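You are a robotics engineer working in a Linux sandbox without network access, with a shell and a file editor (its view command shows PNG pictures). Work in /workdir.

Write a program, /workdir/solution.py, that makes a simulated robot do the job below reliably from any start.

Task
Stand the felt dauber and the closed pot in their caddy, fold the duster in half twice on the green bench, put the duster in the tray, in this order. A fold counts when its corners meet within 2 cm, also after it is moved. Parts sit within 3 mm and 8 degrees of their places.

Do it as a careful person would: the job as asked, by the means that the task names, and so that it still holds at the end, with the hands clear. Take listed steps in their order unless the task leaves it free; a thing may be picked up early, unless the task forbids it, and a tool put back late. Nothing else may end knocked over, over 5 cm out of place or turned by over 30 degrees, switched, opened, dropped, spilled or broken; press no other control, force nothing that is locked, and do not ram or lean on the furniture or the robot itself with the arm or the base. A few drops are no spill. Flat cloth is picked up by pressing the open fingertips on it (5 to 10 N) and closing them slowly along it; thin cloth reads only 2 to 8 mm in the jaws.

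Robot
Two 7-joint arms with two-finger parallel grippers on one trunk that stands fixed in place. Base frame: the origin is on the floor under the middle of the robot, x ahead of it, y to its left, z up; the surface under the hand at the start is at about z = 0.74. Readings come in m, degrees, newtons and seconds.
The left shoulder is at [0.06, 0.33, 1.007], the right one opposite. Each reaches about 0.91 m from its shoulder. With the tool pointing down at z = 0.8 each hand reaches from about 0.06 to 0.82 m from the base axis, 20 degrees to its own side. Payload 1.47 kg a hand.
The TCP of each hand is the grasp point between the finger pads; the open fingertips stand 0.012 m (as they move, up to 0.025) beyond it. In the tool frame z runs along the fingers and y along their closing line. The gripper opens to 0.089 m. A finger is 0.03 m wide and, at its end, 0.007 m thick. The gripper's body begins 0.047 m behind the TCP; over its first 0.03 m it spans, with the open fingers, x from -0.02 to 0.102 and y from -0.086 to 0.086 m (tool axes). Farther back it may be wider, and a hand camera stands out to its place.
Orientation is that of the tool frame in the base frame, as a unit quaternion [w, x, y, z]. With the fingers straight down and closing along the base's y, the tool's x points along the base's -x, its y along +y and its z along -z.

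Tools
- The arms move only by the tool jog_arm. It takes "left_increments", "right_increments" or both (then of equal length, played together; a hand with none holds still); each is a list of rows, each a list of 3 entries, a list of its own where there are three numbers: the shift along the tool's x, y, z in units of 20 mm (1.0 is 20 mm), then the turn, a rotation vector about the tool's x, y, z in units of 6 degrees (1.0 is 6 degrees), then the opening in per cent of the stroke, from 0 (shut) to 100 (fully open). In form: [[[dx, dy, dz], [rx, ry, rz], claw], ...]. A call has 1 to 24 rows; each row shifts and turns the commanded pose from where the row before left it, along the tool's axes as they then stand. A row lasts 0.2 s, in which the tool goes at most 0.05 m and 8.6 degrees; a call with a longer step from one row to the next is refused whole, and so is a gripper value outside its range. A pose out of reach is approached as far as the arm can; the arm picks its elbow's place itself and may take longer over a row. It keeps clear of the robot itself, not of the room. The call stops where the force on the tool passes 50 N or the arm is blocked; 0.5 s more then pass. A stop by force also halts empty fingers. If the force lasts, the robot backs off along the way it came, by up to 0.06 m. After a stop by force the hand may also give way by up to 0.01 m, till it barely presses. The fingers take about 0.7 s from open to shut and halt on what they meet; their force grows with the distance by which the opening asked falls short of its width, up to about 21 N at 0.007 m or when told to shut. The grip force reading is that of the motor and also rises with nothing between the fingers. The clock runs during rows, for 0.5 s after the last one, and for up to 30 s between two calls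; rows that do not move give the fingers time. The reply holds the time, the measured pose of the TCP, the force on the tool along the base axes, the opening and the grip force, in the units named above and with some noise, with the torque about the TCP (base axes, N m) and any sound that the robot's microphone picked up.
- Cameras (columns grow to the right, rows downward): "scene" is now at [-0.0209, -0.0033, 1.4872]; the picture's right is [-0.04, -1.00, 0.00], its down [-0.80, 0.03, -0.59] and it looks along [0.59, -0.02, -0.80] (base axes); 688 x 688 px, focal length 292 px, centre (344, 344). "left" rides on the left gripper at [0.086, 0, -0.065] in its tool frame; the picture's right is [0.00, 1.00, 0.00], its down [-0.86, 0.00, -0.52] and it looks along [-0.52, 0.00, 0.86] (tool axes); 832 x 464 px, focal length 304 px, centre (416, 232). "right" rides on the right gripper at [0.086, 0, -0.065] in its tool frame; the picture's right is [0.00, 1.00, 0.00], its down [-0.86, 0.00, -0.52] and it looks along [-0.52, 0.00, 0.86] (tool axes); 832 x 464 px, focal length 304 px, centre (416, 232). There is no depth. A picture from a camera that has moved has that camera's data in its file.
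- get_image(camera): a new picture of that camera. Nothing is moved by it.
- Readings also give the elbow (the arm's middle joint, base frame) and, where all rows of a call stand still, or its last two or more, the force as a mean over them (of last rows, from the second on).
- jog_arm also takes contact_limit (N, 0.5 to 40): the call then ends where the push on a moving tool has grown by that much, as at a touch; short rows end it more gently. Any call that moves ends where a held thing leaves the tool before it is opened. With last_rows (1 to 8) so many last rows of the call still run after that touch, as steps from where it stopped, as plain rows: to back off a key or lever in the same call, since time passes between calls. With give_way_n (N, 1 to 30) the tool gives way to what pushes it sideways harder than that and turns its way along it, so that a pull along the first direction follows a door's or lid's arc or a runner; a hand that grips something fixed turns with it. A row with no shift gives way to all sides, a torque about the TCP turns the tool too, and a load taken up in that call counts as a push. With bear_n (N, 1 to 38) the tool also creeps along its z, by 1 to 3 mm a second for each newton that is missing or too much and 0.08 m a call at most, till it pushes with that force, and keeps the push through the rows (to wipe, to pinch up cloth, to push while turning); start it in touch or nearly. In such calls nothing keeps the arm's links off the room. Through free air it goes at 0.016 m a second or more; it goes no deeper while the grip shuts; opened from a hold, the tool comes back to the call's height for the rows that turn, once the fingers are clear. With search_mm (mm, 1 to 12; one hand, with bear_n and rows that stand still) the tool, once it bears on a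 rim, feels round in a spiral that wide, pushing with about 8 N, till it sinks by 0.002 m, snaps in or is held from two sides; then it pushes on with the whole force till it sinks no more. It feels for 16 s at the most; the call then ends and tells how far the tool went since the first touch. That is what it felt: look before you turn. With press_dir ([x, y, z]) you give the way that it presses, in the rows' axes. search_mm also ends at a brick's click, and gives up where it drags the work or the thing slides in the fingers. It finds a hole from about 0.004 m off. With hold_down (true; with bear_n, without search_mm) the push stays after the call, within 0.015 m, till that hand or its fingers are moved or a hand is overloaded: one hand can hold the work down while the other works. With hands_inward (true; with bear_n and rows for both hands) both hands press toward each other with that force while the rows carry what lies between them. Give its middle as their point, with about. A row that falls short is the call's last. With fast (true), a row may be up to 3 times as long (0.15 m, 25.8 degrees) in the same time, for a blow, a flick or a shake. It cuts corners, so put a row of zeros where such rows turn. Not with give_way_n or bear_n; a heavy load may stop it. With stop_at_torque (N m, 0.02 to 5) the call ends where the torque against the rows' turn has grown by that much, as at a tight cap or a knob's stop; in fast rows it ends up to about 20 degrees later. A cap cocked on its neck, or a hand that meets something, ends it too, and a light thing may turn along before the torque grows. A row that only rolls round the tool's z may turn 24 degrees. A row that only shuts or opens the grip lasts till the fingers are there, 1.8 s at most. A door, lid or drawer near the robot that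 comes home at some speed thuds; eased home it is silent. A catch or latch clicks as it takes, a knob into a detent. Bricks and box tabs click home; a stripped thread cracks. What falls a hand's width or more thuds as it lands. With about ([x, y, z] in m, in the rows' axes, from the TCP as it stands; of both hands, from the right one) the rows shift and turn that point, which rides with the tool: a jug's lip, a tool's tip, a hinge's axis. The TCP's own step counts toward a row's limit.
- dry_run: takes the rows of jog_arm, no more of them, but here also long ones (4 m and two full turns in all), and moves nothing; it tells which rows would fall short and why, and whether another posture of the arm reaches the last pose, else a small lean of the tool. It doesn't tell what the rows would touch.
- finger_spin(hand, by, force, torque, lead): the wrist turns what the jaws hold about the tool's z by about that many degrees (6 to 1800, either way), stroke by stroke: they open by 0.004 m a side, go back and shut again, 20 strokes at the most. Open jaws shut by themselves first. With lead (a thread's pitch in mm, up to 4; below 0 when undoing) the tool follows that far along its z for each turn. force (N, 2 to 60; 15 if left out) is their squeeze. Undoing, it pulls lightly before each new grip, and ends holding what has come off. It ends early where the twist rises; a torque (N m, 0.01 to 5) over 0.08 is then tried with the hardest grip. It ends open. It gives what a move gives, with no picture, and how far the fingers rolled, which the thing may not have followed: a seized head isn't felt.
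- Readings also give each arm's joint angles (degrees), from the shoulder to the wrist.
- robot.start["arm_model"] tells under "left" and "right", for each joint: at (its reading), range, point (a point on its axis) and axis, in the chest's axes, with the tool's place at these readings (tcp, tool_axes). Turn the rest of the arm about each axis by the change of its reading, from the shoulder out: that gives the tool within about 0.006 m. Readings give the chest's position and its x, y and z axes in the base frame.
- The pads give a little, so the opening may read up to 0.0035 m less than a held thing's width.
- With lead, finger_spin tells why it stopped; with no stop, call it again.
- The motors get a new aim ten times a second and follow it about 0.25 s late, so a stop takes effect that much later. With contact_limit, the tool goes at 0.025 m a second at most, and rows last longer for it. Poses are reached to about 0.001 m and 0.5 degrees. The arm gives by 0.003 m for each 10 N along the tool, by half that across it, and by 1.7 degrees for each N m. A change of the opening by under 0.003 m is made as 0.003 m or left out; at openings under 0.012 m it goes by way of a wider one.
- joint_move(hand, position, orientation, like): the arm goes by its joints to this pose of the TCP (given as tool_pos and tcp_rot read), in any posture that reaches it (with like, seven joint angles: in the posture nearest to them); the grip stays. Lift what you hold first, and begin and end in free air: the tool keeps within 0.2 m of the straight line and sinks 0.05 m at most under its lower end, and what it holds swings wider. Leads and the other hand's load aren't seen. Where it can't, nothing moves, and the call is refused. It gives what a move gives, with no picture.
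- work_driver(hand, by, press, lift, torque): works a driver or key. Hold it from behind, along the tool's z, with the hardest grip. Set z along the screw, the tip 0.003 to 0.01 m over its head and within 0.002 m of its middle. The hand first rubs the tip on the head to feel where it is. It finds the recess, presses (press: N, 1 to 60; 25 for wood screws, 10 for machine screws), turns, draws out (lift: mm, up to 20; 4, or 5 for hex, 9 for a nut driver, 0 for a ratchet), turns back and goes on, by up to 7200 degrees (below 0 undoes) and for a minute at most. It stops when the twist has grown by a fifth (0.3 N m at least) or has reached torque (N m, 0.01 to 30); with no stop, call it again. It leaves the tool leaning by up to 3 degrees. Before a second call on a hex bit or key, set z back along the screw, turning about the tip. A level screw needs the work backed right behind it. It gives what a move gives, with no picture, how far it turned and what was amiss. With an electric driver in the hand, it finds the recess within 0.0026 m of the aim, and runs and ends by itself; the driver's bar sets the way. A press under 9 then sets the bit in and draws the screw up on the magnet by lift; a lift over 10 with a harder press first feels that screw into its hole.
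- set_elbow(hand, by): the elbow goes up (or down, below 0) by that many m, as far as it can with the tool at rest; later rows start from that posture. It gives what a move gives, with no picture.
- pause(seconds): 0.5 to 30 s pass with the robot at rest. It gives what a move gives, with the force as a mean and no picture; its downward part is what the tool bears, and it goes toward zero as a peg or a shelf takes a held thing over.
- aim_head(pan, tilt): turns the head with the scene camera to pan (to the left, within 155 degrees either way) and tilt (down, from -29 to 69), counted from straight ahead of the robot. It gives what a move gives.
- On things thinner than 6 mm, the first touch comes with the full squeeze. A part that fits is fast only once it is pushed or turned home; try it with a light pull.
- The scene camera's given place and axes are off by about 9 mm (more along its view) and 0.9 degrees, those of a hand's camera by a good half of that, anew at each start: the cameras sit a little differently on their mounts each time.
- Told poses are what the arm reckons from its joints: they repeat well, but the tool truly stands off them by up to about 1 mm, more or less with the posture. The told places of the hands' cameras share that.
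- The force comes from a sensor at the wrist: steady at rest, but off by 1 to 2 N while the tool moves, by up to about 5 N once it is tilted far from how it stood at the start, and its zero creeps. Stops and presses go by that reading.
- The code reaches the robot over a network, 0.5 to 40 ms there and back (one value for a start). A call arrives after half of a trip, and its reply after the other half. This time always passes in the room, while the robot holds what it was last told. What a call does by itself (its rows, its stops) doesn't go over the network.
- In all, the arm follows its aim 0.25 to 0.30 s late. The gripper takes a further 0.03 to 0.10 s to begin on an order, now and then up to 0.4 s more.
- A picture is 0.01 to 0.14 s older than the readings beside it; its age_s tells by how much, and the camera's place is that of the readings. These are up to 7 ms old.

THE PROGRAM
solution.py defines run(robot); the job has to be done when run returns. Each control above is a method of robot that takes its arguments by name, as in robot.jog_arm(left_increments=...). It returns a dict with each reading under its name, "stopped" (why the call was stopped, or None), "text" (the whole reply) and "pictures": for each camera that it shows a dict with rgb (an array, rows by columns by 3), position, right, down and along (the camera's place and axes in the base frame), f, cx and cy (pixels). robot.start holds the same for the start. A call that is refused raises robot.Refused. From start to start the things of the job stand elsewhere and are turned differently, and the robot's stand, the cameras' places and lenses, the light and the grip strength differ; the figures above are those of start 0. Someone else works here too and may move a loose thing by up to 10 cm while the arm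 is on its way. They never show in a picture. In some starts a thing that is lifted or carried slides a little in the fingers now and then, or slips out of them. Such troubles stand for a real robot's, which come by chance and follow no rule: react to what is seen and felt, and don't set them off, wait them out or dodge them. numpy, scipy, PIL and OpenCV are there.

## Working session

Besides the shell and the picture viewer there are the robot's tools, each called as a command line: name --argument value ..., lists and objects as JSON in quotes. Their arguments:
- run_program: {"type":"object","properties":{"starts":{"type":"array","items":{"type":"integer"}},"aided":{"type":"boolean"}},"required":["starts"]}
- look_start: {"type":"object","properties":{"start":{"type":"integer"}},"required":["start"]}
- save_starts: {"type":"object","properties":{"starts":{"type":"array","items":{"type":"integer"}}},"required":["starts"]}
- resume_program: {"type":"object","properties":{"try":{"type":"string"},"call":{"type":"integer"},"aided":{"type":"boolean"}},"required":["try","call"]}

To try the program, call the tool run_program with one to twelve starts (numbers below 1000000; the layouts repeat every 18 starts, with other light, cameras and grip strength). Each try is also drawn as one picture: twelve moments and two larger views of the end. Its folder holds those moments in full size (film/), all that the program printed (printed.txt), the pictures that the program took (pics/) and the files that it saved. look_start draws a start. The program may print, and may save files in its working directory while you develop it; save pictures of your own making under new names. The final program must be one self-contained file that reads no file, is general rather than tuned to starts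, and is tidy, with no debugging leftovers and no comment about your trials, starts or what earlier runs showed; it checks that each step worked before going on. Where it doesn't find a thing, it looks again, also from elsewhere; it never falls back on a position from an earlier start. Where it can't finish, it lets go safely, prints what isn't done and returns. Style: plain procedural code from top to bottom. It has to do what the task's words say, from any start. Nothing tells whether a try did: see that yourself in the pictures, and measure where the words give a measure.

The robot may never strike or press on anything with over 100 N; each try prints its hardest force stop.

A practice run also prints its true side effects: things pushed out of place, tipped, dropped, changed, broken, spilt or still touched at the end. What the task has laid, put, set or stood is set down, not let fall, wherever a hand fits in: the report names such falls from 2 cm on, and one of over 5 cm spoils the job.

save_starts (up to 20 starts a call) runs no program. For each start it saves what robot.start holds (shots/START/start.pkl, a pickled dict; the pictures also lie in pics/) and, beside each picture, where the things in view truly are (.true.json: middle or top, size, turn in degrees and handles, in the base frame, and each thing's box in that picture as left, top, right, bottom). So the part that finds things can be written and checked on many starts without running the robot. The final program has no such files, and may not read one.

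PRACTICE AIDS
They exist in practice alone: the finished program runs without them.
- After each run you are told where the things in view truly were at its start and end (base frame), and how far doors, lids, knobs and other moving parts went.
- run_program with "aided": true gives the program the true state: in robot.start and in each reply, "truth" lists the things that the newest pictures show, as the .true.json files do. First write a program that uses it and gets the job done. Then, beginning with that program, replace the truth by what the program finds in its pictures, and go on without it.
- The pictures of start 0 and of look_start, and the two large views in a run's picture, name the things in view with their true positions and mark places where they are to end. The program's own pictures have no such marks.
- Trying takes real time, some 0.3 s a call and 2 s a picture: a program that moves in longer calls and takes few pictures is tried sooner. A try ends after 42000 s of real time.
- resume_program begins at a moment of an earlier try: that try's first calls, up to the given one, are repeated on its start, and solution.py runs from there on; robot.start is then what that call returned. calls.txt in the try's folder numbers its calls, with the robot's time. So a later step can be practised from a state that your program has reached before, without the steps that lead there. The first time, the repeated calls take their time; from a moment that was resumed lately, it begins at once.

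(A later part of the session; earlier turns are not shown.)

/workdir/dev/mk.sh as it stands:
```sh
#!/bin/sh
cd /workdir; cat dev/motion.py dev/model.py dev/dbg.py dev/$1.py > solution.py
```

View /workdir/dev/v.jpg

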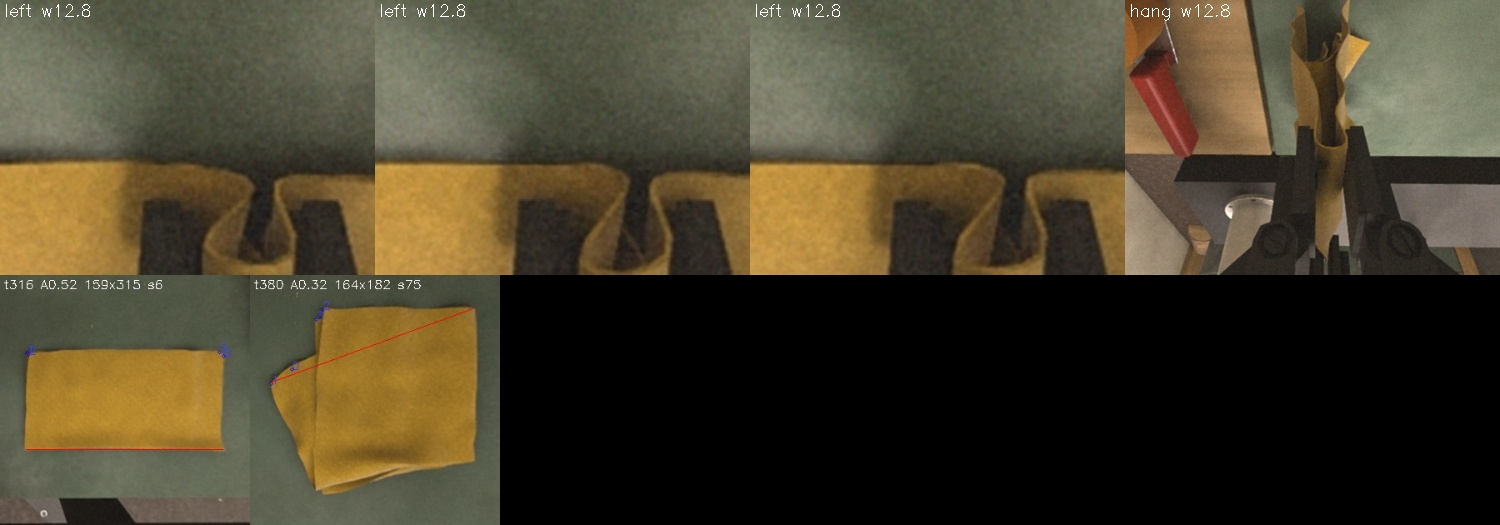

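```bash
cd /workdir/src; ls; wc -l *.py; cat mk.sh; cat d_cloth.py
```

```text
a_motion.py
b_sight.py
c_parts.py
d_cloth.py
e_main.py
mk.sh
z_dev.py
  208 a_motion.py
  226 b_sight.py
  136 c_parts.py
  552 d_cloth.py
   54 e_main.py
  109 z_dev.py
 1285 total
#!/bin/sh
cd /workdir/src
if [ "$1" = final ]; then cat [a-e]_*.py > ../solution.py; else cat [a-e]_*.py z_*.py $1 > ../solution.py; fi
python3 -m pyflakes ../solution.py 2>/dev/null || python3 -m py_compile ../solution.py


# ---------------------------------------------------------------- seeing the duster

EDGE = 0.31   # the duster's side
OPEN = 55
BLUR = 0.004  # by how much cloth looks wider than it is


def area(outline):
    return np.sum(outline[:, 0] * np.roll(outline[:, 1], -1) - outline[:, 1] * np.roll(outline[:, 0], -1)) / 2


def cover(outline):
    return area(outline) / EDGE ** 2


def mark_out():
    """Finds the middle of the free patch of bench between its left edge and the rigid things."""
    near, left = S['corner']
    right = others()[:, 1].max() + 0.005
    S['patch'] = np.array([max(near + 0.025, 0.32) + EDGE / 2, min((left + right) / 2, right + 0.19, left - 0.165)])


def trace_duster(view, centre, z):
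    """The duster's outline at height z, as points 1 mm apart that run anticlockwise, or None."""
    colour, grid = chart(view, view['colour'], centre, 0.35, z, 0.001)
    (near, left), x, y = S['corner'], grid[..., 0], grid[..., 1]
    green = (x > near + 0.01) & (y < left - 0.01) & (y > others()[:, 1].max() + 0.01)
    yellow = np.where(green, colour[..., 0] - colour[..., 1] > 0.42, colour[..., 1] < -0.33) & (y < left + 0.06)
    yellow = cv2.morphologyEx(yellow.astype(np.uint8), cv2.MORPH_OPEN, np.ones((3, 3), np.uint8))
    contours = [c for c in cv2.findContours(yellow, cv2.RETR_EXTERNAL, cv2.CHAIN_APPROX_NONE)[0] if cv2.contourArea(c) > 5000]
    if not contours:
        return None
    columns, rows = max(contours, key=cv2.contourArea)[:, 0].T
    points = gaussian_filter1d(grid[rows, columns, :2], 1.5, axis=0, mode='wrap')
    run = np.r_[0, np.cumsum(length(np.diff(points, axis=0)))]
    points = np.stack([np.interp(np.arange(0, run[-1], 0.001), run, axis) for axis in points.T], 1)
    return points if area(points) > 0 else points[::-1]


def see_duster(centre, z=1.12):
    """Looks for the duster, first round centre, till all of it is in view. Its outline, or None."""
    spots = [S['patch'], AT['tray'][:2], AT['caddy'][:2]]
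    for _ in range(5):
        hand = 'left' if centre[1] > S['patch'][1] - 0.15 else 'right'
        park(OTHER[hand])
        hover(hand, centre + [0, 0.4 * (z - 0.895)], z, 180 * SIDE[hand] + 90, 100)
        view = S['view'] = look(hand)
        outline = trace_duster(view, centre, BENCH + (0.01 if length(centre - AT['tray'][:2]) < 0.05 else 0.002))
        if outline is None:
            centre, spots, z = spots[0], spots[1:] + spots[:1], 1.12
            continue
        rows = project(view, np.c_[outline, np.full(len(outline), BENCH)])[:, 1]
        if 3 < rows.min() and rows.max() < 320:
            break
        centre, z = (outline.min(0) + outline.max(0)) / 2 + [0, 0.03 if rows.min() <= 3 else -0.03], 1.12
    return outline


def vertices(outline):
    """The outline's sharp points: their numbers, the angles there and the directions that halve them."""
    ahead, behind = (bearing((np.roll(outline, k, 0) - outline).T) for k in (-25, 25))
    angle = (behind - ahead) % 360
    sharp = np.flatnonzero((angle == minimum_filter1d(angle, 41, mode='wrap')) & (angle < 150))
    return [(i, angle[i], heading(ahead[i] + angle[i] / 2)) for i in sharp]


def cramped(spot):
    return length(others()[:, :2] - spot).min() < 0.035


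def by_hand(a, b):
    """Two spots in the order left hand, right hand."""
    return (a, b) if heading(60) @ (a - b) > 0 else (b, a)


def nearer_hand(spot):
    return min(SIDE, key=lambda hand: length(spot - shoulder(hand)[:2]))


def strain(hand, spot, line=None):
    """By how many degrees the hand has to lean to reach a spot on the bench."""
    return length(leaned(hand, pose_of(hand, spot, BENCH + TIP, 0, (0, 0)), line)[4:6])


def best_edge(outline, inward=None):
    """The two vertices, in anticlockwise order, that look most like the ends of one of the duster's edges, or None.

    If a direction is given, the duster has to lie on that side of the edge.
    """
    choices = [(12, None)]
    points = [v for v in vertices(outline) if not cramped(outline[v[0]] + 0.03 * v[2])]
    for a in points:
        for b in points:
            ends, chord = outline[[a[0], b[0]]], outline[b[0]] - outline[a[0]]
            if 0.17 < length(chord) < EDGE + 0.05 and (inward is None or left_of(unit(chord)) @ inward > 0.8):
                between = np.roll(outline, -a[0], 0)[:(b[0] - a[0]) % len(outline)]
                bulge = abs((between - ends[0]) @ left_of(unit(chord))).max()
                flaw = abs(length(chord) - EDGE) / 0.03 + (abs(a[1] - 92) + abs(b[1] - 92)) / 30 + bulge / 0.02
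                flaw += sum(map(strain, SIDE, by_hand(*ends))) / 8 - 0.7 * left_of(unit(chord)) @ S['hem']
                flaw += 1.5 * sum(length(ends - tried).max() < 0.04 for tried in S['in vain'])
                choices.append((flaw, (a, b)))
    return min(choices, key=lambda choice: choice[0])[1]


def sides_of(outline):
    """The middles of the four sides of a duster that lies as a rectangle, anticlockwise, and how far its outline strays from them."""
    box = cv2.boxPoints(cv2.minAreaRect((outline * 1000).astype(np.float32))).astype(float) / 1000
    box = box if area(box) > 0 else box[::-1]
    middles, stray = [], 0
    for a, b in zip(box, np.roll(box, -1, 0)):
        along, inward = (outline - (a + b) / 2) @ unit(b - a), (outline - a) @ left_of(unit(b - a))
        side = (abs(along) < length(b - a) / 2 - 0.02) & (inward < np.ptp(inward) / 2)
        middles.append((a + b) / 2 + np.median(inward[side]) * left_of(unit(b - a)))
        stray = max(stray, np.ptp(inward[side]))
    return np.array(middles), stray


def side_facing(outline, way):
    """The middle of the side that faces this way, and the direction from there into the duster."""
    middles = sides_of(outline)[0]
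    side = np.argmax(middles @ way)
    return middles[side], unit(middles[side - 2] - middles[side])


def lies_as(outline, long, short, slack):
    """True if the outline is a rectangle of about these measures."""
    middles, stray = sides_of(outline)
    measures = np.sort(length(middles[:2] - middles[2:])) - BLUR
    return stray < 2 * slack and (abs(measures - [short, long]) < slack).all()


def is_square(outline):
    """True if the duster lies folded twice, even if its layers have shifted."""
    return outline is not None and lies_as(outline, EDGE / 2 + 0.012, EDGE / 2, 0.018)


def closed_corner(outline):
    """The corner where the two creases meet, and the direction in which it points."""
    outward = -unit(side_facing(outline, S['crease'])[1] + side_facing(outline, -left_of(S['crease']))[1])
    middle = sides_of(outline)[0].mean(0)
    return middle + outward * ((outline - middle) @ outward).max(), outward


def layer_edges(light):
    """Where a map shows fine lines that are dark toward its first rows, as the edges of layers are."""
    rows, columns = np.mgrid[-12:13, -12:13]
    strongest = 0
    for c, s in heading(np.arange(-75, 76, 10)).T:
        across, along = rows * c + columns * s, columns * c - rows * s
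        fine, broad = (across * np.exp(-(across / blur) ** 2 / 2 - (along / 6) ** 2 / 2) / blur ** 3 for blur in (1.2, 4))
        strongest = np.maximum(strongest, cv2.filter2D(light, -1, (fine - broad) / (fine - broad)[across > 0].clip(0).sum()))
    return (strongest > 0.03).astype(np.float32)


def stagger(outline):
    """Looks closely at the open corner of the folded duster. The way from the top layer's corner to the outermost one.

    The top layer ends as far out as a wedge can be pushed from the duster's middle without meeting an edge.
    """
    closed, inward = closed_corner(outline)
    corner = 2 * sides_of(outline)[0].mean(0) - closed
    hand = nearer_hand(corner)
    park(OTHER[hand])
    hover(hand, corner - 0.015 * inward, 0.83, nearest(bearing(inward), 180 * SIDE[hand]), 100, 10 * inward)
    view = look(hand)
    depth, aside = np.mgrid[-0.025:0.065:0.0005, -0.05:0.05:0.0005]
    spots = corner + depth[..., None] * inward + aside[..., None] * left_of(inward)
    pixels = project(view, np.dstack([spots, np.full(depth.shape, BENCH + (0.011 if from_tray(outline) < 0.15 else 0.006))]))
    edges = layer_edges(cv2.remap(view['colour'][..., 2].astype(np.float32), pixels.astype(np.float32), None, cv2.INTER_LINEAR))
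    rows, columns = np.mgrid[0:61, -50:51]
    met = cv2.filter2D(edges, -1, (abs(columns) <= 0.65 * rows).astype(np.float32), anchor=(50, 0), borderType=cv2.BORDER_CONSTANT)
    regions = cv2.connectedComponents((met < 12).astype(np.uint8))[1]
    top = spots[regions == regions[-1, 100]][0] - 0.003 * inward
    tips = outline[np.argmin(outline @ heading(bearing(inward) + np.array([-30, 0, 30])), 0)]
    return max(tips - top, key=length)


def corners_meet(outline):
    """True if the duster lies folded twice with its corners together. A top half that is too long shows in its measures."""
    return is_square(outline) and lies_as(outline, EDGE / 2 + 0.006, EDGE / 2, 0.012) and length(stagger(outline)) < 0.017


def from_tray(outline):
    """How far the duster reaches from the tray's middle toward any of its walls."""
    return abs((outline - AT['tray'][:2]) @ heading(AT['tray'][3] + np.array([0, 90]))).max()


# ---------------------------------------------------------------- touching the duster

def has_cloth(hand):
    return 0.0008 <= width(hand) < 0.03


def share(gap):
    return gap / STROKE * 100


def tips_at(hand, spot, height, lean=(0, 0), yaw=None, grip=None):
    """The pose that has the shut fingertips at this height over a spot."""
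    pose = pose_of(hand, spot, BENCH + height + TIP, yaw, lean, grip)
    pose[:3] = np.r_[spot, BENCH + height] - TIP * frame(leaned(hand, pose))[:, 2]
    return leaned(hand, pose)


def level_lean(hand, spot, along):
    """The lean that reaches a spot and keeps fingers level that are apart along a direction; none, if that takes too much."""
    lean = leaned(hand, pose_of(hand, spot, 0.86, 0, (0, 0)), left_of(along))[4:6]
    return lean if length(lean) < 22 else np.zeros(2)


def straddle(hand, spot, along, gap):
    """Brings the fingers over a spot, level with each other and a gap apart along a direction."""
    park(OTHER[hand])
    yaw = nearest(bearing(along) + 90, 180 * SIDE[hand], 180)
    return hover(hand, spot, 0.85, yaw, share(gap), level_lean(hand, spot, along))


def touch(hands):
    """Lowers the fingertips till they touch."""
    travel({hand: [pose_of(hand, z=BENCH + 0.055)] for hand in hands}, rest=2)
    for hand in hands:
        move(hand, z=BENCH + 0.008, step=0.005, contact_limit=3)


def gather(hands, force):
    """Presses the open fingertips on the cloth and closes them along it."""
    play({hand: [pose_of(hand, grip=AIM[hand][6] * part) for part in np.r_[1, 1, 1, np.linspace(1, 0, 8), 0, 0]] for hand in hands}, bear_n=force)


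def pinch(hands, force=8):
    """Comes down on the cloth and gathers it, again where the fingers stay empty. True if each hand has it."""
    start = {hand: pose_of(hand, z=BENCH + 0.055) for hand in hands}
    for _ in range(2):
        travel({hand: [pose_of(hand, z=BENCH + 0.055), start[hand]] for hand in hands})
        touch(hands)
        gather(hands, force)
        hands = [hand for hand in hands if not has_cloth(hand)]
        if not hands:
            return True
        force = 10
    return False


def pinch_layers(hands, force):
    """Pinches folded cloth. Gathers some more where the fingers have only its outer layer, or where a flat crest props them apart."""
    if not pinch(hands, force):
        return False
    for _ in range(2):
        travel({hand: [pose_of(hand, z=AIM[hand][2] + 0.004)] for hand in hands}, rest=3)
        hands = [hand for hand in hands if not 0.0024 < width(hand) < 0.0075]
        if not hands:
            break
        travel({hand: [pose_of(hand, grip=share(max(width(hand), 0.008) + 0.013))] for hand in hands}, rest=2)
        gather(hands, force)
    return True


def brush(hand, pinned, way):
    """Pins the cloth with one finger and strokes it with the other, which opens what is folded back on top."""
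    if straddle(hand, pinned + 0.003 * way, way, 0.006):
        touch([hand])
        play({hand: [AIM[hand]] * 4}, bear_n=8)
        start = AIM[hand].copy()
        for gaps in (np.linspace(0.006, 0.084, 14), (0.084, 0.084)):
            if play({hand: [pose_of(hand, start[:2] + (gap / 2 - 0.003) * way, grip=share(gap)) for gap in gaps]}, bear_n=8):
                break
    rise(hand, 0.86)


def release(hands, opening=30):
    """Opens the fingers where they are and lifts them clear."""
    travel({hand: [pose_of(hand, grip=opening)] for hand in hands}, rest=1)
    for hand in hands:
        rise(hand, 0.86)


def drape(hand, end, way):
    """Lowers cloth that hangs from one hand along a slope, so that it trails behind the hand, and lets go."""
    steps = ((-0.2, AIM[hand][2]), (-0.12, min(AIM[hand][2], 0.92)), (0, BENCH + 0.035))
    for _ in range(2):
        if travel({hand: [leaned(hand, pose_of(hand, end + s * way, z, lean=(0, 0))) for s, z in steps]}, 0.025) or not has_cloth(hand):
            break
    release([hand])
    S['hem'] = np.zeros(2)


def abandon():
    """After a grip is lost: lays down on the patch what a hand still holds."""
    keeper = next((hand for hand in SIDE if has_cloth(hand) and AIM[hand][2] > 0.8), None)
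    release([hand for hand in SIDE if hand != keeper])
    if keeper:
        park(OTHER[keeper])
        drape(keeper, S['patch'] - [0.11, 0], heading(180))


def pair_turn():
    return nearest(bearing(AIM['left'] - AIM['right']), 60)


def hover_pair(a, b, opening):
    """Brings the hands over two spots, with their fingers closing across the line between them. True if they got there."""
    a, b = by_hand(a, b)
    turn = nearest(bearing(a - b), 60)
    leans = [level_lean(hand, spot, heading(turn + 90)) for hand, spot in zip(SIDE, (a, b))]
    return (hover('left', a, 0.85, turn + 180, opening, leans[0]) and hover('right', b - [0, 0.15], 0.85, turn - 180, opening)
            and hover('right', b, 0.85, AIM['right'][3], lean=leans[1]))


def carry_pair(steps, span=None, step=0.025, lean=(0, 0), **options):
    """Moves both hands as one through steps of (middle, z, turn, opening); a z of None keeps the height. True if they got through."""
    span, now = span or length((AIM['left'] - AIM['right'])[:2]), pair_turn()
    return travel({hand: [leaned(hand, pose_of(hand, middle + side * span / 2 * heading(turn), z, AIM[hand][3] + turn - now, lean, grip))
                          for middle, z, turn, grip in steps] for hand, side in SIDE.items()}, step, **options)


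def lift_pair(first, spot, z):
    """Lifts the cloth to the first height, then on to z over a spot, with the hands side by side."""
    middle, turn = (AIM['left'] + AIM['right'])[:2] / 2, pair_turn()
    steps = [(middle + t * (spot - middle), first + (z - first) * min(1.5 * t, 1), turn + t * (90 - turn), 0) for t in np.linspace(0, 1, 7)]
    return carry_pair(steps + steps[-1:] * 3) and all(map(has_cloth, SIDE))


def stretch():
    """Draws the hands apart till the cloth between them is taut. The span to go on with, or None if a hand has lost it."""
    travel({hand: [pose_of(hand, (AIM[hand][0], S['patch'][1] + side * 0.2))] for hand, side in SIDE.items()}, 0.005, contact_limit=2.5)
    return length((pos('left') - pos('right'))[:2]) - 0.007 if all(map(has_cloth, SIDE)) else None


# ---------------------------------------------------------------- spreading the duster

def shake_out(outline):
    """Lifts the duster by a single layer, so that it falls open, and lays it on the patch."""
    points = sorted(vertices(outline), key=lambda v: v[1])
    spots = [outline[i] + (0.03 if angle < 70 else 0.055) * halving for i, angle, halving in points]
    spots = sorted([spot for spot in spots if not cramped(spot)] or [outline.mean(0)],
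                   key=lambda spot: sum(length(spot - tried).min() < 0.03 for tried in S['in vain']))[:3]
    for spot in spots:
        S['in vain'].append(np.array([spot]))
        hand = nearer_hand(spot)
        if straddle(hand, spot, left_of(unit(spot - shoulder(hand)[:2])), 0.04) and pinch([hand], 6) and (width(hand) < 0.005 or spot is spots[-1]):
            rise(hand, 1.15)
            return drape(hand, S['patch'] - [0.11, 0], heading(180))
        release([hand])


def spread(outline, a, b, top_only, over):
    """Takes the duster by two vertices, stretches it in the air and draws it down on the patch, turned over if that is asked.

    The edge that was held lands pointing forward, with a pleat behind it.
    """
    inward = left_of(unit(outline[b[0]] - outline[a[0]]))
    deep, opening, force = (0.013, 45, 6) if top_only else (0.005, 55, 8) if cover(outline) < 0.5 else (0.026, 45, 8)
    if not (hover_pair(*[outline[i] + 0.029 * halving + deep * inward for i, _, halving in (a, b)], opening) and pinch(SIDE, force)):
        return release(SIDE)
    way = heading(0 if (inward @ left_of(heading(pair_turn())) > 0) != over else 180)
    end = np.array([0.615 if way[0] > 0 else np.clip(S['corner'][0] + 0.15, 0.44, 0.48), S['patch'][1]])
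    span = lift_pair(0.82, end - 0.26 * way, 1.06) and stretch()
    slope, landing = ([(end + s * way, z, 90, 0) for s, z in steps] for steps in (
        ((-0.27, 1.04), (-0.24, 0.99), (-0.12, 0.895)), ((-0.01, 0.815), (0.008, 0.81), (0, 0.774))))
    if not (span and carry_pair(slope, span) and carry_pair(landing, span, 0.018, 25 * way)):
        return abandon()
    for _ in range(2):
        if carry_pair([(end + s * way, z, 90, 25) for s, z in ((0, 0.775), (0, 0.775), (0, 0.775), (-0.025, 0.825))], span, 0.02, 25 * way):
            break
    release(SIDE, 25)
    S['hem'] = way


def tug(outline, way):
    """Slides the duster by the very edge that faces this way, which draws out pleats, and a hem under the opposite edge."""
    middle, inward = side_facing(outline, way)
    along, depth = (outline - middle) @ left_of(inward), (outline - middle) @ inward
    spots = [middle + aside * left_of(inward) + (0.005 + depth[(abs(along - aside) < 0.012) & (depth < 0.1)].max(initial=-0.02)) * inward
             for aside in (-0.1, 0.1)]
    middle = np.mean(spots, 0)
    end = np.array([np.clip(middle[0] + 0.13 * way[0], max(S['corner'][0] + 0.015, 0.3), 0.76), S['patch'][1]])
    if (end - middle) @ way > 0.02 and hover_pair(*spots, 0):
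        touch(SIDE)
        carry_pair([(middle, None, pair_turn(), 0)] * 2 + [(end, None, 90, 0)], step=0.018, bear_n=3)
        release(SIDE, 0)


# ---------------------------------------------------------------- folding the duster

def fold_sheet(outline):
    """Lifts the flat duster along a middle line, so that the halves hang together, and lays it down as a strip."""
    middles = sides_of(outline)[0]
    lines = [by_hand(a + 0.018 * unit(b - a), b + 0.018 * unit(a - b)) for a, b in zip(middles[:2], middles[2:])]
    for line in sorted(lines, key=lambda ends: sum(map(strain, SIDE, ends)) - 6 * abs(unit(ends[0] - ends[1])[0])):
        if hover_pair(*line, 50):
            break
        park('right')
    else:
        return
    if not pinch(SIDE):
        return release(SIDE)
    way = heading(180)
    end = S['patch'] + 0.14 * way
    span = lift_pair(0.925, end - 0.28 * way, 0.925) and stretch()
    slope = ((-0.27, 0.905), (-0.17, 0.88), (-0.12, 0.85), (-0.06, 0.8), (-0.02, 0.775), (0, 0.772))
    if not (span and carry_pair([(end + s * way, z, 90, 0) for s, z in slope], span, 0.02)):
        return abandon()
    for _ in range(2):
        if carry_pair([(end + s * way, z, 90, 20) for s, z in ((0, 0.772), (0, 0.776), (0.04, 0.782), (0.04, 0.86))], step=0.02):
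            break
    S['hem'] = np.zeros(2)


def back_to_back(steps, turn, span, step=0.02):
    """Moves hands that are close together, and lean apart, through steps of (middle, height, opening). True if they got through."""
    return travel({hand: [tips_at(hand, middle + side * span / 2 * heading(turn), height, -side * 8 * heading(turn), turn + 90 + 90 * side, grip)
                          for middle, height, grip in steps] for hand, side in SIDE.items()}, step)


def fold_strip(outline):
    """Lifts the strip along its short middle line, so that the halves hang together, and lays it down as a square.

    The low stretch at the end of the way draws the slack out of the bottom layer.
    """
    middles = sides_of(outline)[0]
    near, far = sorted(middles[np.argmin(length(middles[:2] - middles[2:]))::2], key=lambda middle: middle[0])
    turn, span = bearing(far - near), length(far - near) - 0.042
    way = S['crease'] = heading(turn - 90)
    middle, end = (near + far) / 2 - 0.001 * heading(turn), np.array([max(near[0], 0.35) + 0.07, S['patch'][1] - 0.1])
    if not (hover('left', far - 0.1 * way, 0.87, turn + 180, OPEN) and hover('right', near + 0.15 * way, 0.87, turn, OPEN)
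            and back_to_back([(middle, 0.06, OPEN)], turn, span, 0.035) and pinch_layers(SIDE, 8)):
        return release(SIDE)
    up = [(middle, height, 0) for height in (0.008, 0.04, 0.165)] + [(end - 0.245 * way, 0.16, 0)] * 3
    slope = [(end + s * way, height, 0) for s, height in ((-0.24, 0.142), (-0.19, 0.112), (-0.085, 0.028), (-0.05, 0.012), (0, 0.008))]
    if not (back_to_back(up, turn, span) and back_to_back(slope, turn, span, 0.014) and all(map(has_cloth, SIDE))):
        return abandon()
    away = [(end + s * way, height, grip) for s, height, grip in ((0, 0.008, 16), (0, 0.008, 20), (0, 0.014, 22), (0.028, 0.02, 22), (0.028, 0.1, 35))]
    for _ in range(2):
        if back_to_back(away, turn, span):
            break
    move('right', AIM['right'][:2] + 0.2 * way, 0.98)


def ears(outline):
    """The corners of the open duster that are turned in: where each belongs and the direction in which it should point."""
    middles = sides_of(outline)[0]
    corners = middles + np.roll(middles, 1, 0) - middles.mean(0)
    ways = [unit(corner - middles.mean(0)) for corner in corners]
    return [(corner, way) for corner, way in zip(corners, ways) if ((outline - corner) @ way).max() < -0.012]


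def is_flat(outline):
    return cover(outline) > 0.975 and lies_as(outline, EDGE, EDGE, 0.011) and not ears(outline)


def lay_flat(outline):
    """Works on the duster till it lies flat and open. Its outline, or None.

    A corner that stays tucked under is brought to the top by turning the duster over, and is brushed out there.
    """
    S['hem'], S['in vain'], tugs, fails, stuck = np.zeros(2), [], 0, 0, 0
    for _ in range(70):
        if outline is None or is_flat(outline):
            return outline
        before, edge = outline, best_edge(outline)
        nearly = not tugs and cover(outline) > 0.9
        stuck += nearly
        if tugs and cover(outline) > (0.74 if tugs == 3 else 0.84):
            tug(outline, S['hem'] if tugs % 2 else -S['hem'])
            outline, tugs = see_duster(S['patch']), tugs - 1
        elif nearly and stuck % 4 == 3:
            for corner, way in ears(outline):
                brush(nearer_hand(corner), corner - 0.095 * way, way)
            outline = see_duster(S['patch'])
        elif edge and fails < 3 and from_tray(outline) > 0.14:
            spread(outline, *edge, top_only=fails > 0 and cover(outline) < 0.6, over=nearly and stuck % 4 == 2)
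            outline, tugs = see_duster(S['patch']), 3 * S['hem'].any()
            if outline is not None:
                fails = fails + 1 if cover(outline) < min(cover(before) + 0.1, 0.74) else 0
                if length(outline.mean(0) - before.mean(0)) < 0.02:
                    S['in vain'].append(before[[edge[0][0], edge[1][0]]])
        else:
            shake_out(outline)
            outline, tugs, fails = see_duster(S['patch']), 0, 0
    return None


def fold_duster():
    """Spreads the duster and folds it twice, starting over where a step has gone wrong. Its outline when folded, or None."""
    outline = see_duster(S['patch'])
    for _ in range(8):
        outline = lay_flat(outline)
        if outline is None:
            break
        fold_sheet(outline)
        outline = see_duster(S['patch'])
        for _ in range(2):
            if outline is not None and lies_as(outline, EDGE, EDGE / 2, 0.008):
                fold_strip(outline)
                outline = see_duster(S['patch'] + [-0.06, -0.04], 0.97)
                if corners_meet(outline):
                    return outline
    return None


# ---------------------------------------------------------------- the duster into the tray

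def way_in():
    return heading(nearest(AT['tray'][3], -90, 90))


def in_tray(inward):
    return AT['tray'][:2] + inward * way_in()


def lift_in(outline):
    """Takes the folded duster by its last crease, lets it hang, and lays it down from one of the tray's walls toward the other."""
    edge, inward = side_facing(outline, S['crease'])
    spot = edge + 0.016 * inward
    if not (straddle('right', spot, inward, 0.036) and pinch_layers(['right'], 4)):
        return release(['right'])
    yaw = AIM['right'][3] + nearest(bearing(way_in()) - bearing(-inward), 0)
    up = [tips_at('right', spot + s * inward, height) for s, height in ((0.03, 0.05), (0.09, 0.13), (0.1, 0.23))]
    over, *down = [tips_at('right', in_tray(s), height, yaw=yaw)
                   for s, height in ((-0.15, 0.23), (-0.15, 0.165), (-0.1, 0.155), (-0.045, 0.13), (0, 0.09), (0.035, 0.05), (0.058, 0.02), (0.064, 0.012))]
    if travel({'right': up + [over]}, 0.02, rest=3) and travel({'right': down}, 0.015):
        S['crease'] = way_in()
    elif has_cloth('right'):
        return abandon()
    release(['right'], 20)


def see_both(centre):
    """Looks at the duster and finds the tray anew. The duster's outline, or None."""
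    outline = see_duster(centre, 0.97)
    tray = find(S['view'], 'tray', AT['tray'], 0.05)
    if tray is None:
        survey(['tray'])
    else:
        AT['tray'] = tray
    return outline


def lay_in_tray(outline):
    """Lays the folded duster into the tray, again if it lands badly. True if it is seen to lie there with its corners together."""
    for _ in range(5):
        lift_in(outline)
        outline = see_both(AT['tray'][:2])
        if not is_square(outline):
            break
        if from_tray(outline) < 0.1 and corners_meet(outline):
            return True
    return False
```

```bash
cd /workdir/src; cat a_motion.py c_parts.py e_main.py
```

```text
"""Stands the dauber and the closed pot in their caddy, folds the duster twice and lays it in the tray.

A pose is [x, y, z, yaw, lean x, lean y, opening]: the TCP in metres, the turn of the hand about the upright
and the lean of its fingertips in degrees, and the opening in per cent.
"""
import cv2
import numpy as np
from scipy.ndimage import gaussian_filter1d, minimum_filter1d
from scipy.optimize import least_squares
from scipy.spatial.transform import Rotation as Rot

BENCH = 0.74     # height of the bench
TIP = 0.025      # from the TCP to the tips of the shut fingers
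STROKE = 0.0888  # full opening of the fingers
SIDE = {'left': 1, 'right': -1}
OTHER = {'left': 'right', 'right': 'left'}
S = {}    # the robot, its last reply and what has been measured
AIM = {}  # the commanded pose of each hand
AT = {}   # where each rigid thing was last seen


def heading(degrees):
    return np.array([np.cos(np.radians(degrees)), np.sin(np.radians(degrees))])


def bearing(vector):
    return np.degrees(np.arctan2(vector[1], vector[0]))


def length(vector):
    return np.linalg.norm(vector, axis=-1)


def unit(vector):
    return vector / max(length(vector), 1e-9)


def left_of(vector):
    return np.array([-vector[1], vector[0]])


def nearest(angle, wanted, period=360):
    return wanted + (angle - wanted + period / 2) % period - period / 2


# ---------------------------------------------------------------- moving

def pos(hand):
    return np.array(S['reply'][hand + '_tool_pos'], float)


def width(hand):
    return S['reply'][hand + '_grip_width']


def frame(pose):
    """The tool's axes in a pose."""
    lean = Rot.from_rotvec(np.radians([pose[5], -pose[4], 0]))
    return (lean * Rot.from_euler('z', pose[3], degrees=True)).as_matrix() @ np.diag([-1., 1, -1])


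def measured(hand):
    """The pose that the readings tell."""
    w, x, y, z = S['reply'][hand + '_tcp_rot']
    axes = Rot.from_quat([x, y, z, w]).as_matrix()
    lean = np.degrees(np.arccos(np.clip(-axes[2, 2], -1, 1))) * unit(axes[:2, 2])
    upright = Rot.from_rotvec(np.radians([-lean[1], lean[0], 0])).as_matrix() @ axes
    return np.r_[pos(hand), nearest(bearing(-upright[:, 0]), AIM[hand][3]), lean, AIM[hand][6]]


def pose_of(hand, xy=None, z=None, yaw=None, lean=None, grip=None):
    """The hand's commanded pose with some entries changed."""
    pose = AIM[hand].copy()
    for value, entry in ((xy, slice(0, 2)), (z, 2), (yaw, 3), (lean, slice(4, 6)), (grip, 6)):
        if value is not None:
            pose[entry] = value
    return pose


def shoulder(hand):
    return S['chest'] + S['model'][hand]['point'][0]


def wrist_ray(hand, pose):
    return pose[:3] - 0.247 * frame(pose)[:, 2] - shoulder(hand)


def in_reach(hand, pose):
    return 0.235 < length(wrist_ray(hand, pose)) < 0.705


def leaned(hand, pose, line=None):
    """The pose with as much added lean as brings it within reach; if a line is given, along that line only."""
    pose, away = pose.copy(), unit((pose[:3] - shoulder(hand))[:2])
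    if line is not None:
        away = line * np.sign(line @ away)
    while not in_reach(hand, pose) and length(pose[4:6]) < 45:
        pose[4:6] += away * np.sign(length(wrist_ray(hand, pose)) - 0.5)
    return pose


def forward(hand, joints):
    """Elbow, TCP and tool axes at these joint angles."""
    model = S['model'][hand]
    turns = Rot.from_rotvec(np.array(model['axis']) * np.radians(joints - model['at'])[:, None]).as_matrix()
    axes, shift, points = np.eye(3), S['chest'], []
    for turn, point in zip(turns, np.array(model['point'])):
        points.append(axes @ point + shift)
        shift = shift + axes @ (point - turn @ point)
        axes = axes @ turn
    return points[3], axes @ model['tcp'] + shift, axes @ np.array(model['tool_axes']).T


def posture(hand, pose):
    """Joint angles that reach the pose with the elbow swung outward, or None."""
    side, wanted, ray = SIDE[hand], frame(pose), unit(wrist_ray(hand, pose))
    outward = unit(side * np.cross([0, 0, 1], ray))
    normal = heading(-30) @ [outward, side * np.cross(ray, outward)]

    def miss(joints):
        elbow, tcp, axes = forward(hand, joints)
        return np.r_[tcp - pose[:3], 0.3 * Rot.from_matrix(wanted.T @ axes).as_rotvec(), 0.05 * (elbow - shoulder(hand)) @ normal]

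    limits = np.array(S['model'][hand]['range']) + [6, -6]
    limits[1, 0] = 0
    guess = [-side * bearing(ray) - 60, 40, 70, 120, -35, 55, side * (pose[3] - bearing(ray)) - 155]
    solved = least_squares(miss, np.clip(guess, limits[:, 0] + 1, limits[:, 1] - 1), bounds=limits.T, x_scale=50, max_nfev=60)
    return solved.x if length(solved.fun[:6]) < 0.001 else None


def swing(hand, pose):
    """Moves by the joints into a roomy posture. True if that was possible."""
    joints = posture(hand, pose)
    if joints is None:
        return False
    x, y, z, w = Rot.from_matrix(frame(pose)).as_quat()
    try:
        S['reply'] = S['robot'].joint_move(hand=hand, position=pose[:3].tolist(), orientation=[w, x, y, z], like=joints.tolist())
    except S['robot'].Refused:
        return False
    AIM[hand] = np.r_[pose[:6], AIM[hand][6]]
    if S['reply']['stopped']:
        AIM[hand] = measured(hand)
    return not S['reply']['stopped']


def play(paths, **options):
    """Runs equally long lists of poses, one row each. True if they were run to the end."""
    for first in range(0, len(next(iter(paths.values()))), 24):
        rows = {hand + '_increments': [] for hand in paths}
        for hand, poses in paths.items():
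            for pose in poses[first:first + 24]:
                back = frame(AIM[hand]).T
                shift = back @ (pose[:3] - AIM[hand][:3]) / 0.02
                turn = np.degrees(Rot.from_matrix(back @ frame(pose)).as_rotvec()) / 6
                rows[hand + '_increments'].append([shift.tolist(), turn.tolist(), float(np.clip(pose[6], 0, 100))])
                AIM[hand] = pose
        S['reply'] = S['robot'].jog_arm(**rows, **options)
        cut = S['reply']['stopped'] or 'out of reach' in S['reply']['text']
        for hand in paths:
            if cut or 'bear_n' in options or length(pos(hand) - AIM[hand][:3]) > 0.015:
                AIM[hand] = measured(hand)
        if cut:
            return False
    return True


def travel(ways, step=0.035, rest=0, **options):
    """Takes one hand, or both in step, through their lists of poses."""
    paths = {hand: [AIM[hand]] for hand in ways}
    for goals in zip(*ways.values()):
        changes = [goal - paths[hand][-1] for hand, goal in zip(ways, goals)]
        count = max(max(length(d[:3]) / step, (abs(d[3]) + length(d[4:6])) / 8, 1) for d in changes)
        for hand, goal in zip(ways, goals):
            paths[hand] += list(np.linspace(paths[hand][-1], goal, int(np.ceil(count - 1e-6)) + 1)[1:])
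    return play({hand: path[1:] + [path[-1]] * rest for hand, path in paths.items()}, **options)


def move(hand, xy=None, z=None, yaw=None, lean=None, grip=None, **options):
    return travel({hand: [pose_of(hand, xy, z, yaw, lean, grip)]}, **options)


def rise(hand, z):
    """Lifts a hand that is lower than z. A stop that letting go has caused is passed over."""
    for _ in range(2):
        if AIM[hand][2] < z - 0.005:
            travel({hand: [leaned(hand, pose_of(hand, z=z))]})


def hover(hand, xy, z, yaw, grip=None, lean=(0, 0)):
    """Takes an empty hand over everything on the bench to a pose. True if it got there."""
    goal = leaned(hand, pose_of(hand, xy, z, yaw, lean, grip))
    far = length(goal[:2] - AIM[hand][:2]) > 0.2 or abs(yaw - AIM[hand][3]) > 40
    level = max(z, 0.98 if far else 0.85)
    rise(hand, level)
    above = leaned(hand, pose_of(hand, xy, level, yaw, lean, grip))
    if far:
        swing(hand, above)
    return travel({hand: [above, goal]}) or travel({hand: [above, goal]})


def park(hand):
    """Takes a hand out of the other one's way, sideways at first where the two are close."""
    spot, gap = np.array([0.42, SIDE[hand] * 0.56]), (AIM[hand] - AIM[OTHER[hand]])[:2]
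    if length(AIM[hand][:2] - spot) > 0.02:
        if length(gap) < 0.26:
            travel({hand: [leaned(hand, pose_of(hand, AIM[OTHER[hand]][:2] + 0.28 * unit(gap), max(AIM[hand][2], 0.88)))]})
        hover(hand, spot, 1.06, 270 if hand == 'left' else -150, 100)


# ---------------------------------------------------------------- dauber, pot and lid

# For each part: the height of the grip over its foot, its width there and the opening to come down with.
GRIPS = {'dauber': (0.047, 0.019, 50), 'pot': (0.041, 0.049, 80), 'lid': (0.045, 0.018, 50)}
YAW = {'left': 255, 'right': -90}


def survey(names, first=0):
    """Looks over the bench, stretch by stretch, till these things are found. True if all are."""
    park('left')
    missing = set(names)
    for offset in np.roll([(0.15, -0.44), (0.1, -0.56), (0.2, -0.26), (0.36, -0.42), (0.06, -0.36), (0.3, -0.6)], -first, 0):
        spot = S['corner'] + offset
        hover('right', (max(spot[0], 0.32), spot[1]), 1.05, -90, 100)
        view = look('right')
        for name in sorted(missing):
            place = find(view, name, spot, 0.2)
            if place is not None:
                AT[name] = place
                missing.remove(name)
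        if not missing:
            return True
    return False


def inspect(hand, name, yaw):
    """Comes nearer to a part and finds it anew, till it is where it was expected. True if it is."""
    for z in (0.95, 0.87, 0.87, 0.87):
        hover(hand, AT[name][:2], z, yaw, 100)
        place = find(look(hand), name, AT[name], 0.04, AT[name][2])
        if place is None:
            return False
        shift, AT[name] = length((place - AT[name])[:2]), place
        if z < 0.9 and shift < 0.008:
            return True
    return False


def seat_of(name):
    return placed(np.array(SEATS[name]), AT['caddy'])


def others(name=None):
    """Points on the rigid things besides this one."""
    return np.vstack([placed(THINGS[other][0], AT[other]) for other in AT if other != name])


def choose_grip(name):
    """A hand that reaches the part and its seat, and a yaw at which the fingers have room."""
    near = others(name) - AT[name][:3]
    near = near[near[:, 2] > 0.02, :2]
    choices = []
    for hand in ('right', 'left'):
        for turn in (0, -30, 30, -60, 60, -90):
            yaw = YAW[hand] + turn
            crowd = np.sum((abs(near @ heading(yaw)) < 0.022) & (abs(near @ heading(yaw + 90)) < GRIPS[name][2] / 200 * STROKE + 0.02))
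            lean = sum(length(leaned(hand, pose_of(hand, spot[:2], BENCH + 0.05, yaw, (0, 0)))[4:6]) for spot in (AT[name], seat_of(name)))
            choices.append((lean + crowd, len(choices), hand, yaw))
    return min(choices)[2:]


def holds(hand, name):
    return abs(width(hand) - GRIPS[name][1]) < 0.006


def pick(hand, name):
    """Comes down on a standing part and grips it. True if it is held."""
    height, _, opening = GRIPS[name]
    move(hand, AT[name][:2], AT[name][2] + height + 0.05, grip=opening, rest=1)
    if move(hand, z=AT[name][2] + height, lean=(0, 0), step=0.005, contact_limit=4):
        move(hand, grip=0)
    return holds(hand, name)


def let_go(hand, name):
    move(hand, grip=(GRIPS[name][1] + 0.014) / STROKE * 100, rest=1)
    rise(hand, 0.86)


def carry(hand, name, spot):
    """Carries the held part just over what is in the way, to above a spot. True if it is still held."""
    points, way = others(name), spot[:2] - AIM[hand][:2]
    along = np.clip((points[:, :2] - AIM[hand][:2]) @ unit(way), 0, length(way))
    in_way = length(points[:, :2] - AIM[hand][:2] - np.outer(along, unit(way))) < THINGS[name][2] / 2 + 0.012
    z = np.max(points[in_way, 2], initial=spot[2] + 0.012) + 0.012 + GRIPS[name][0]
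    travel({hand: [pose_of(hand, z=z), pose_of(hand, spot[:2], z, YAW[hand], (0, 0))]}, step=0.02, rest=1)
    return holds(hand, name)


def insert(hand, name):
    """Lowers the held part into its seat, feeling for it if need be. True if it has sunk in."""
    home = seat_of(name)[2] + GRIPS[name][0]
    if move(hand, z=home - 0.006, step=0.005, contact_limit=4):
        return False
    if pos(hand)[2] < home + 0.016:
        play({hand: [AIM[hand]] * 8}, bear_n=10)
        if pos(hand)[2] > home + 0.007:
            play({hand: [AIM[hand]] * 3}, bear_n=10, search_mm=6)
    return pos(hand)[2] < home + 0.007


def seated(hand, name):
    """Looks at the caddy from above. True if the part is seen in its seat."""
    for _ in range(2):
        hover(hand, seat_of('pot')[:2] / 2 + seat_of('dauber')[:2] / 2, 0.9, YAW[hand], 100)
        view = look(hand)
        caddy = find(view, 'caddy', AT['caddy'], 0.04)
        if caddy is not None:
            AT['caddy'] = caddy
            seat = seat_of(name)
            place = find(view, name, seat, 0.02, seat[2])
            if place is not None:
                AT[name] = place
            return place is not None and length(place[:2] - seat[:2]) < 0.004
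        if not survey(['caddy']):
            return False
    return False


def stow(name):
    """Brings a part to its seat. True once it is seen there."""
    for attempt in range(6):
        hand, yaw = choose_grip(name)
        park(OTHER[hand])
        if seated(hand, name):
            return True
        if not inspect(hand, name, yaw):
            survey([name], attempt)
            continue
        start = AT[name].copy()
        if pick(hand, name) and carry(hand, name, seat_of(name)) and not insert(hand, name) and carry(hand, name, start):
            move(hand, z=start[2] + GRIPS[name][0] - 0.01, step=0.005, contact_limit=4)
        let_go(hand, name)
    return seated(hand, name)


# ---------------------------------------------------------------- the job

def begin(robot):
    S.update(robot=robot, reply=robot.start, model=robot.start['arm_model'], chest=np.array(robot.start['chest position']))
    AT.clear()
    for hand, side in SIDE.items():
        picture = robot.start['pictures'][hand]['rgb']
        S[hand + ' mount'], S[hand + ' green'] = find_mount(picture), bench_colour(picture)
        yaw = bearing(pos(hand) - shoulder(hand)) + side * (robot.start[hand + '_joint angles'][6] + 170)
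        AIM[hand] = np.array([0, 0, 0, yaw, 0, 0, 100.])
        AIM[hand] = measured(hand)


def do_job():
    """Does the steps in their order. Gives what is not done, or None."""
    hover('left', (0.42, 0.42), 1.08, 270)
    S['corner'] = find_bench(look('left'))
    if not survey(['caddy', 'dauber', 'pot', 'lid', 'tray']):
        return 'nothing is put away, since the caddy, the tray or one of the parts was not found'
    for name in ('dauber', 'pot', 'lid'):
        if not stow(name):
            return f'the {name} is not in its place, and the steps after that are left'
    for _ in range(4):
        survey(['tray'])
        mark_out()
        outline = fold_duster()
        if outline is None:
            return 'the duster is not folded and not in the tray'
        if lay_in_tray(outline):
            return next((f'the {name} has left its place' for name in ('dauber', 'lid') if not stow(name)), None)
    return 'the duster does not lie folded in the tray'


def set_down(hand):
    """Lowers what the hand still holds till it bears, and lets go."""
    AIM[hand] = measured(hand)
    if 0.0008 < width(hand) < 0.06 and S['reply'][hand + '_grip_force'] > 3:
        move(hand, z=BENCH + TIP + 0.005, grip=0, step=0.005, contact_limit=4)
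    release([hand], 100)


def run(robot):
    begin(robot)
    try:
        left_over = do_job()
    except robot.Refused as refusal:
        left_over = f'the job was broken off, since the robot refused a move ({refusal})'
        for hand in SIDE:
            set_down(hand)
    for hand in SIDE:
        park(hand)
    print(f'Not done: {left_over}.' if left_over else 'Done.')
```

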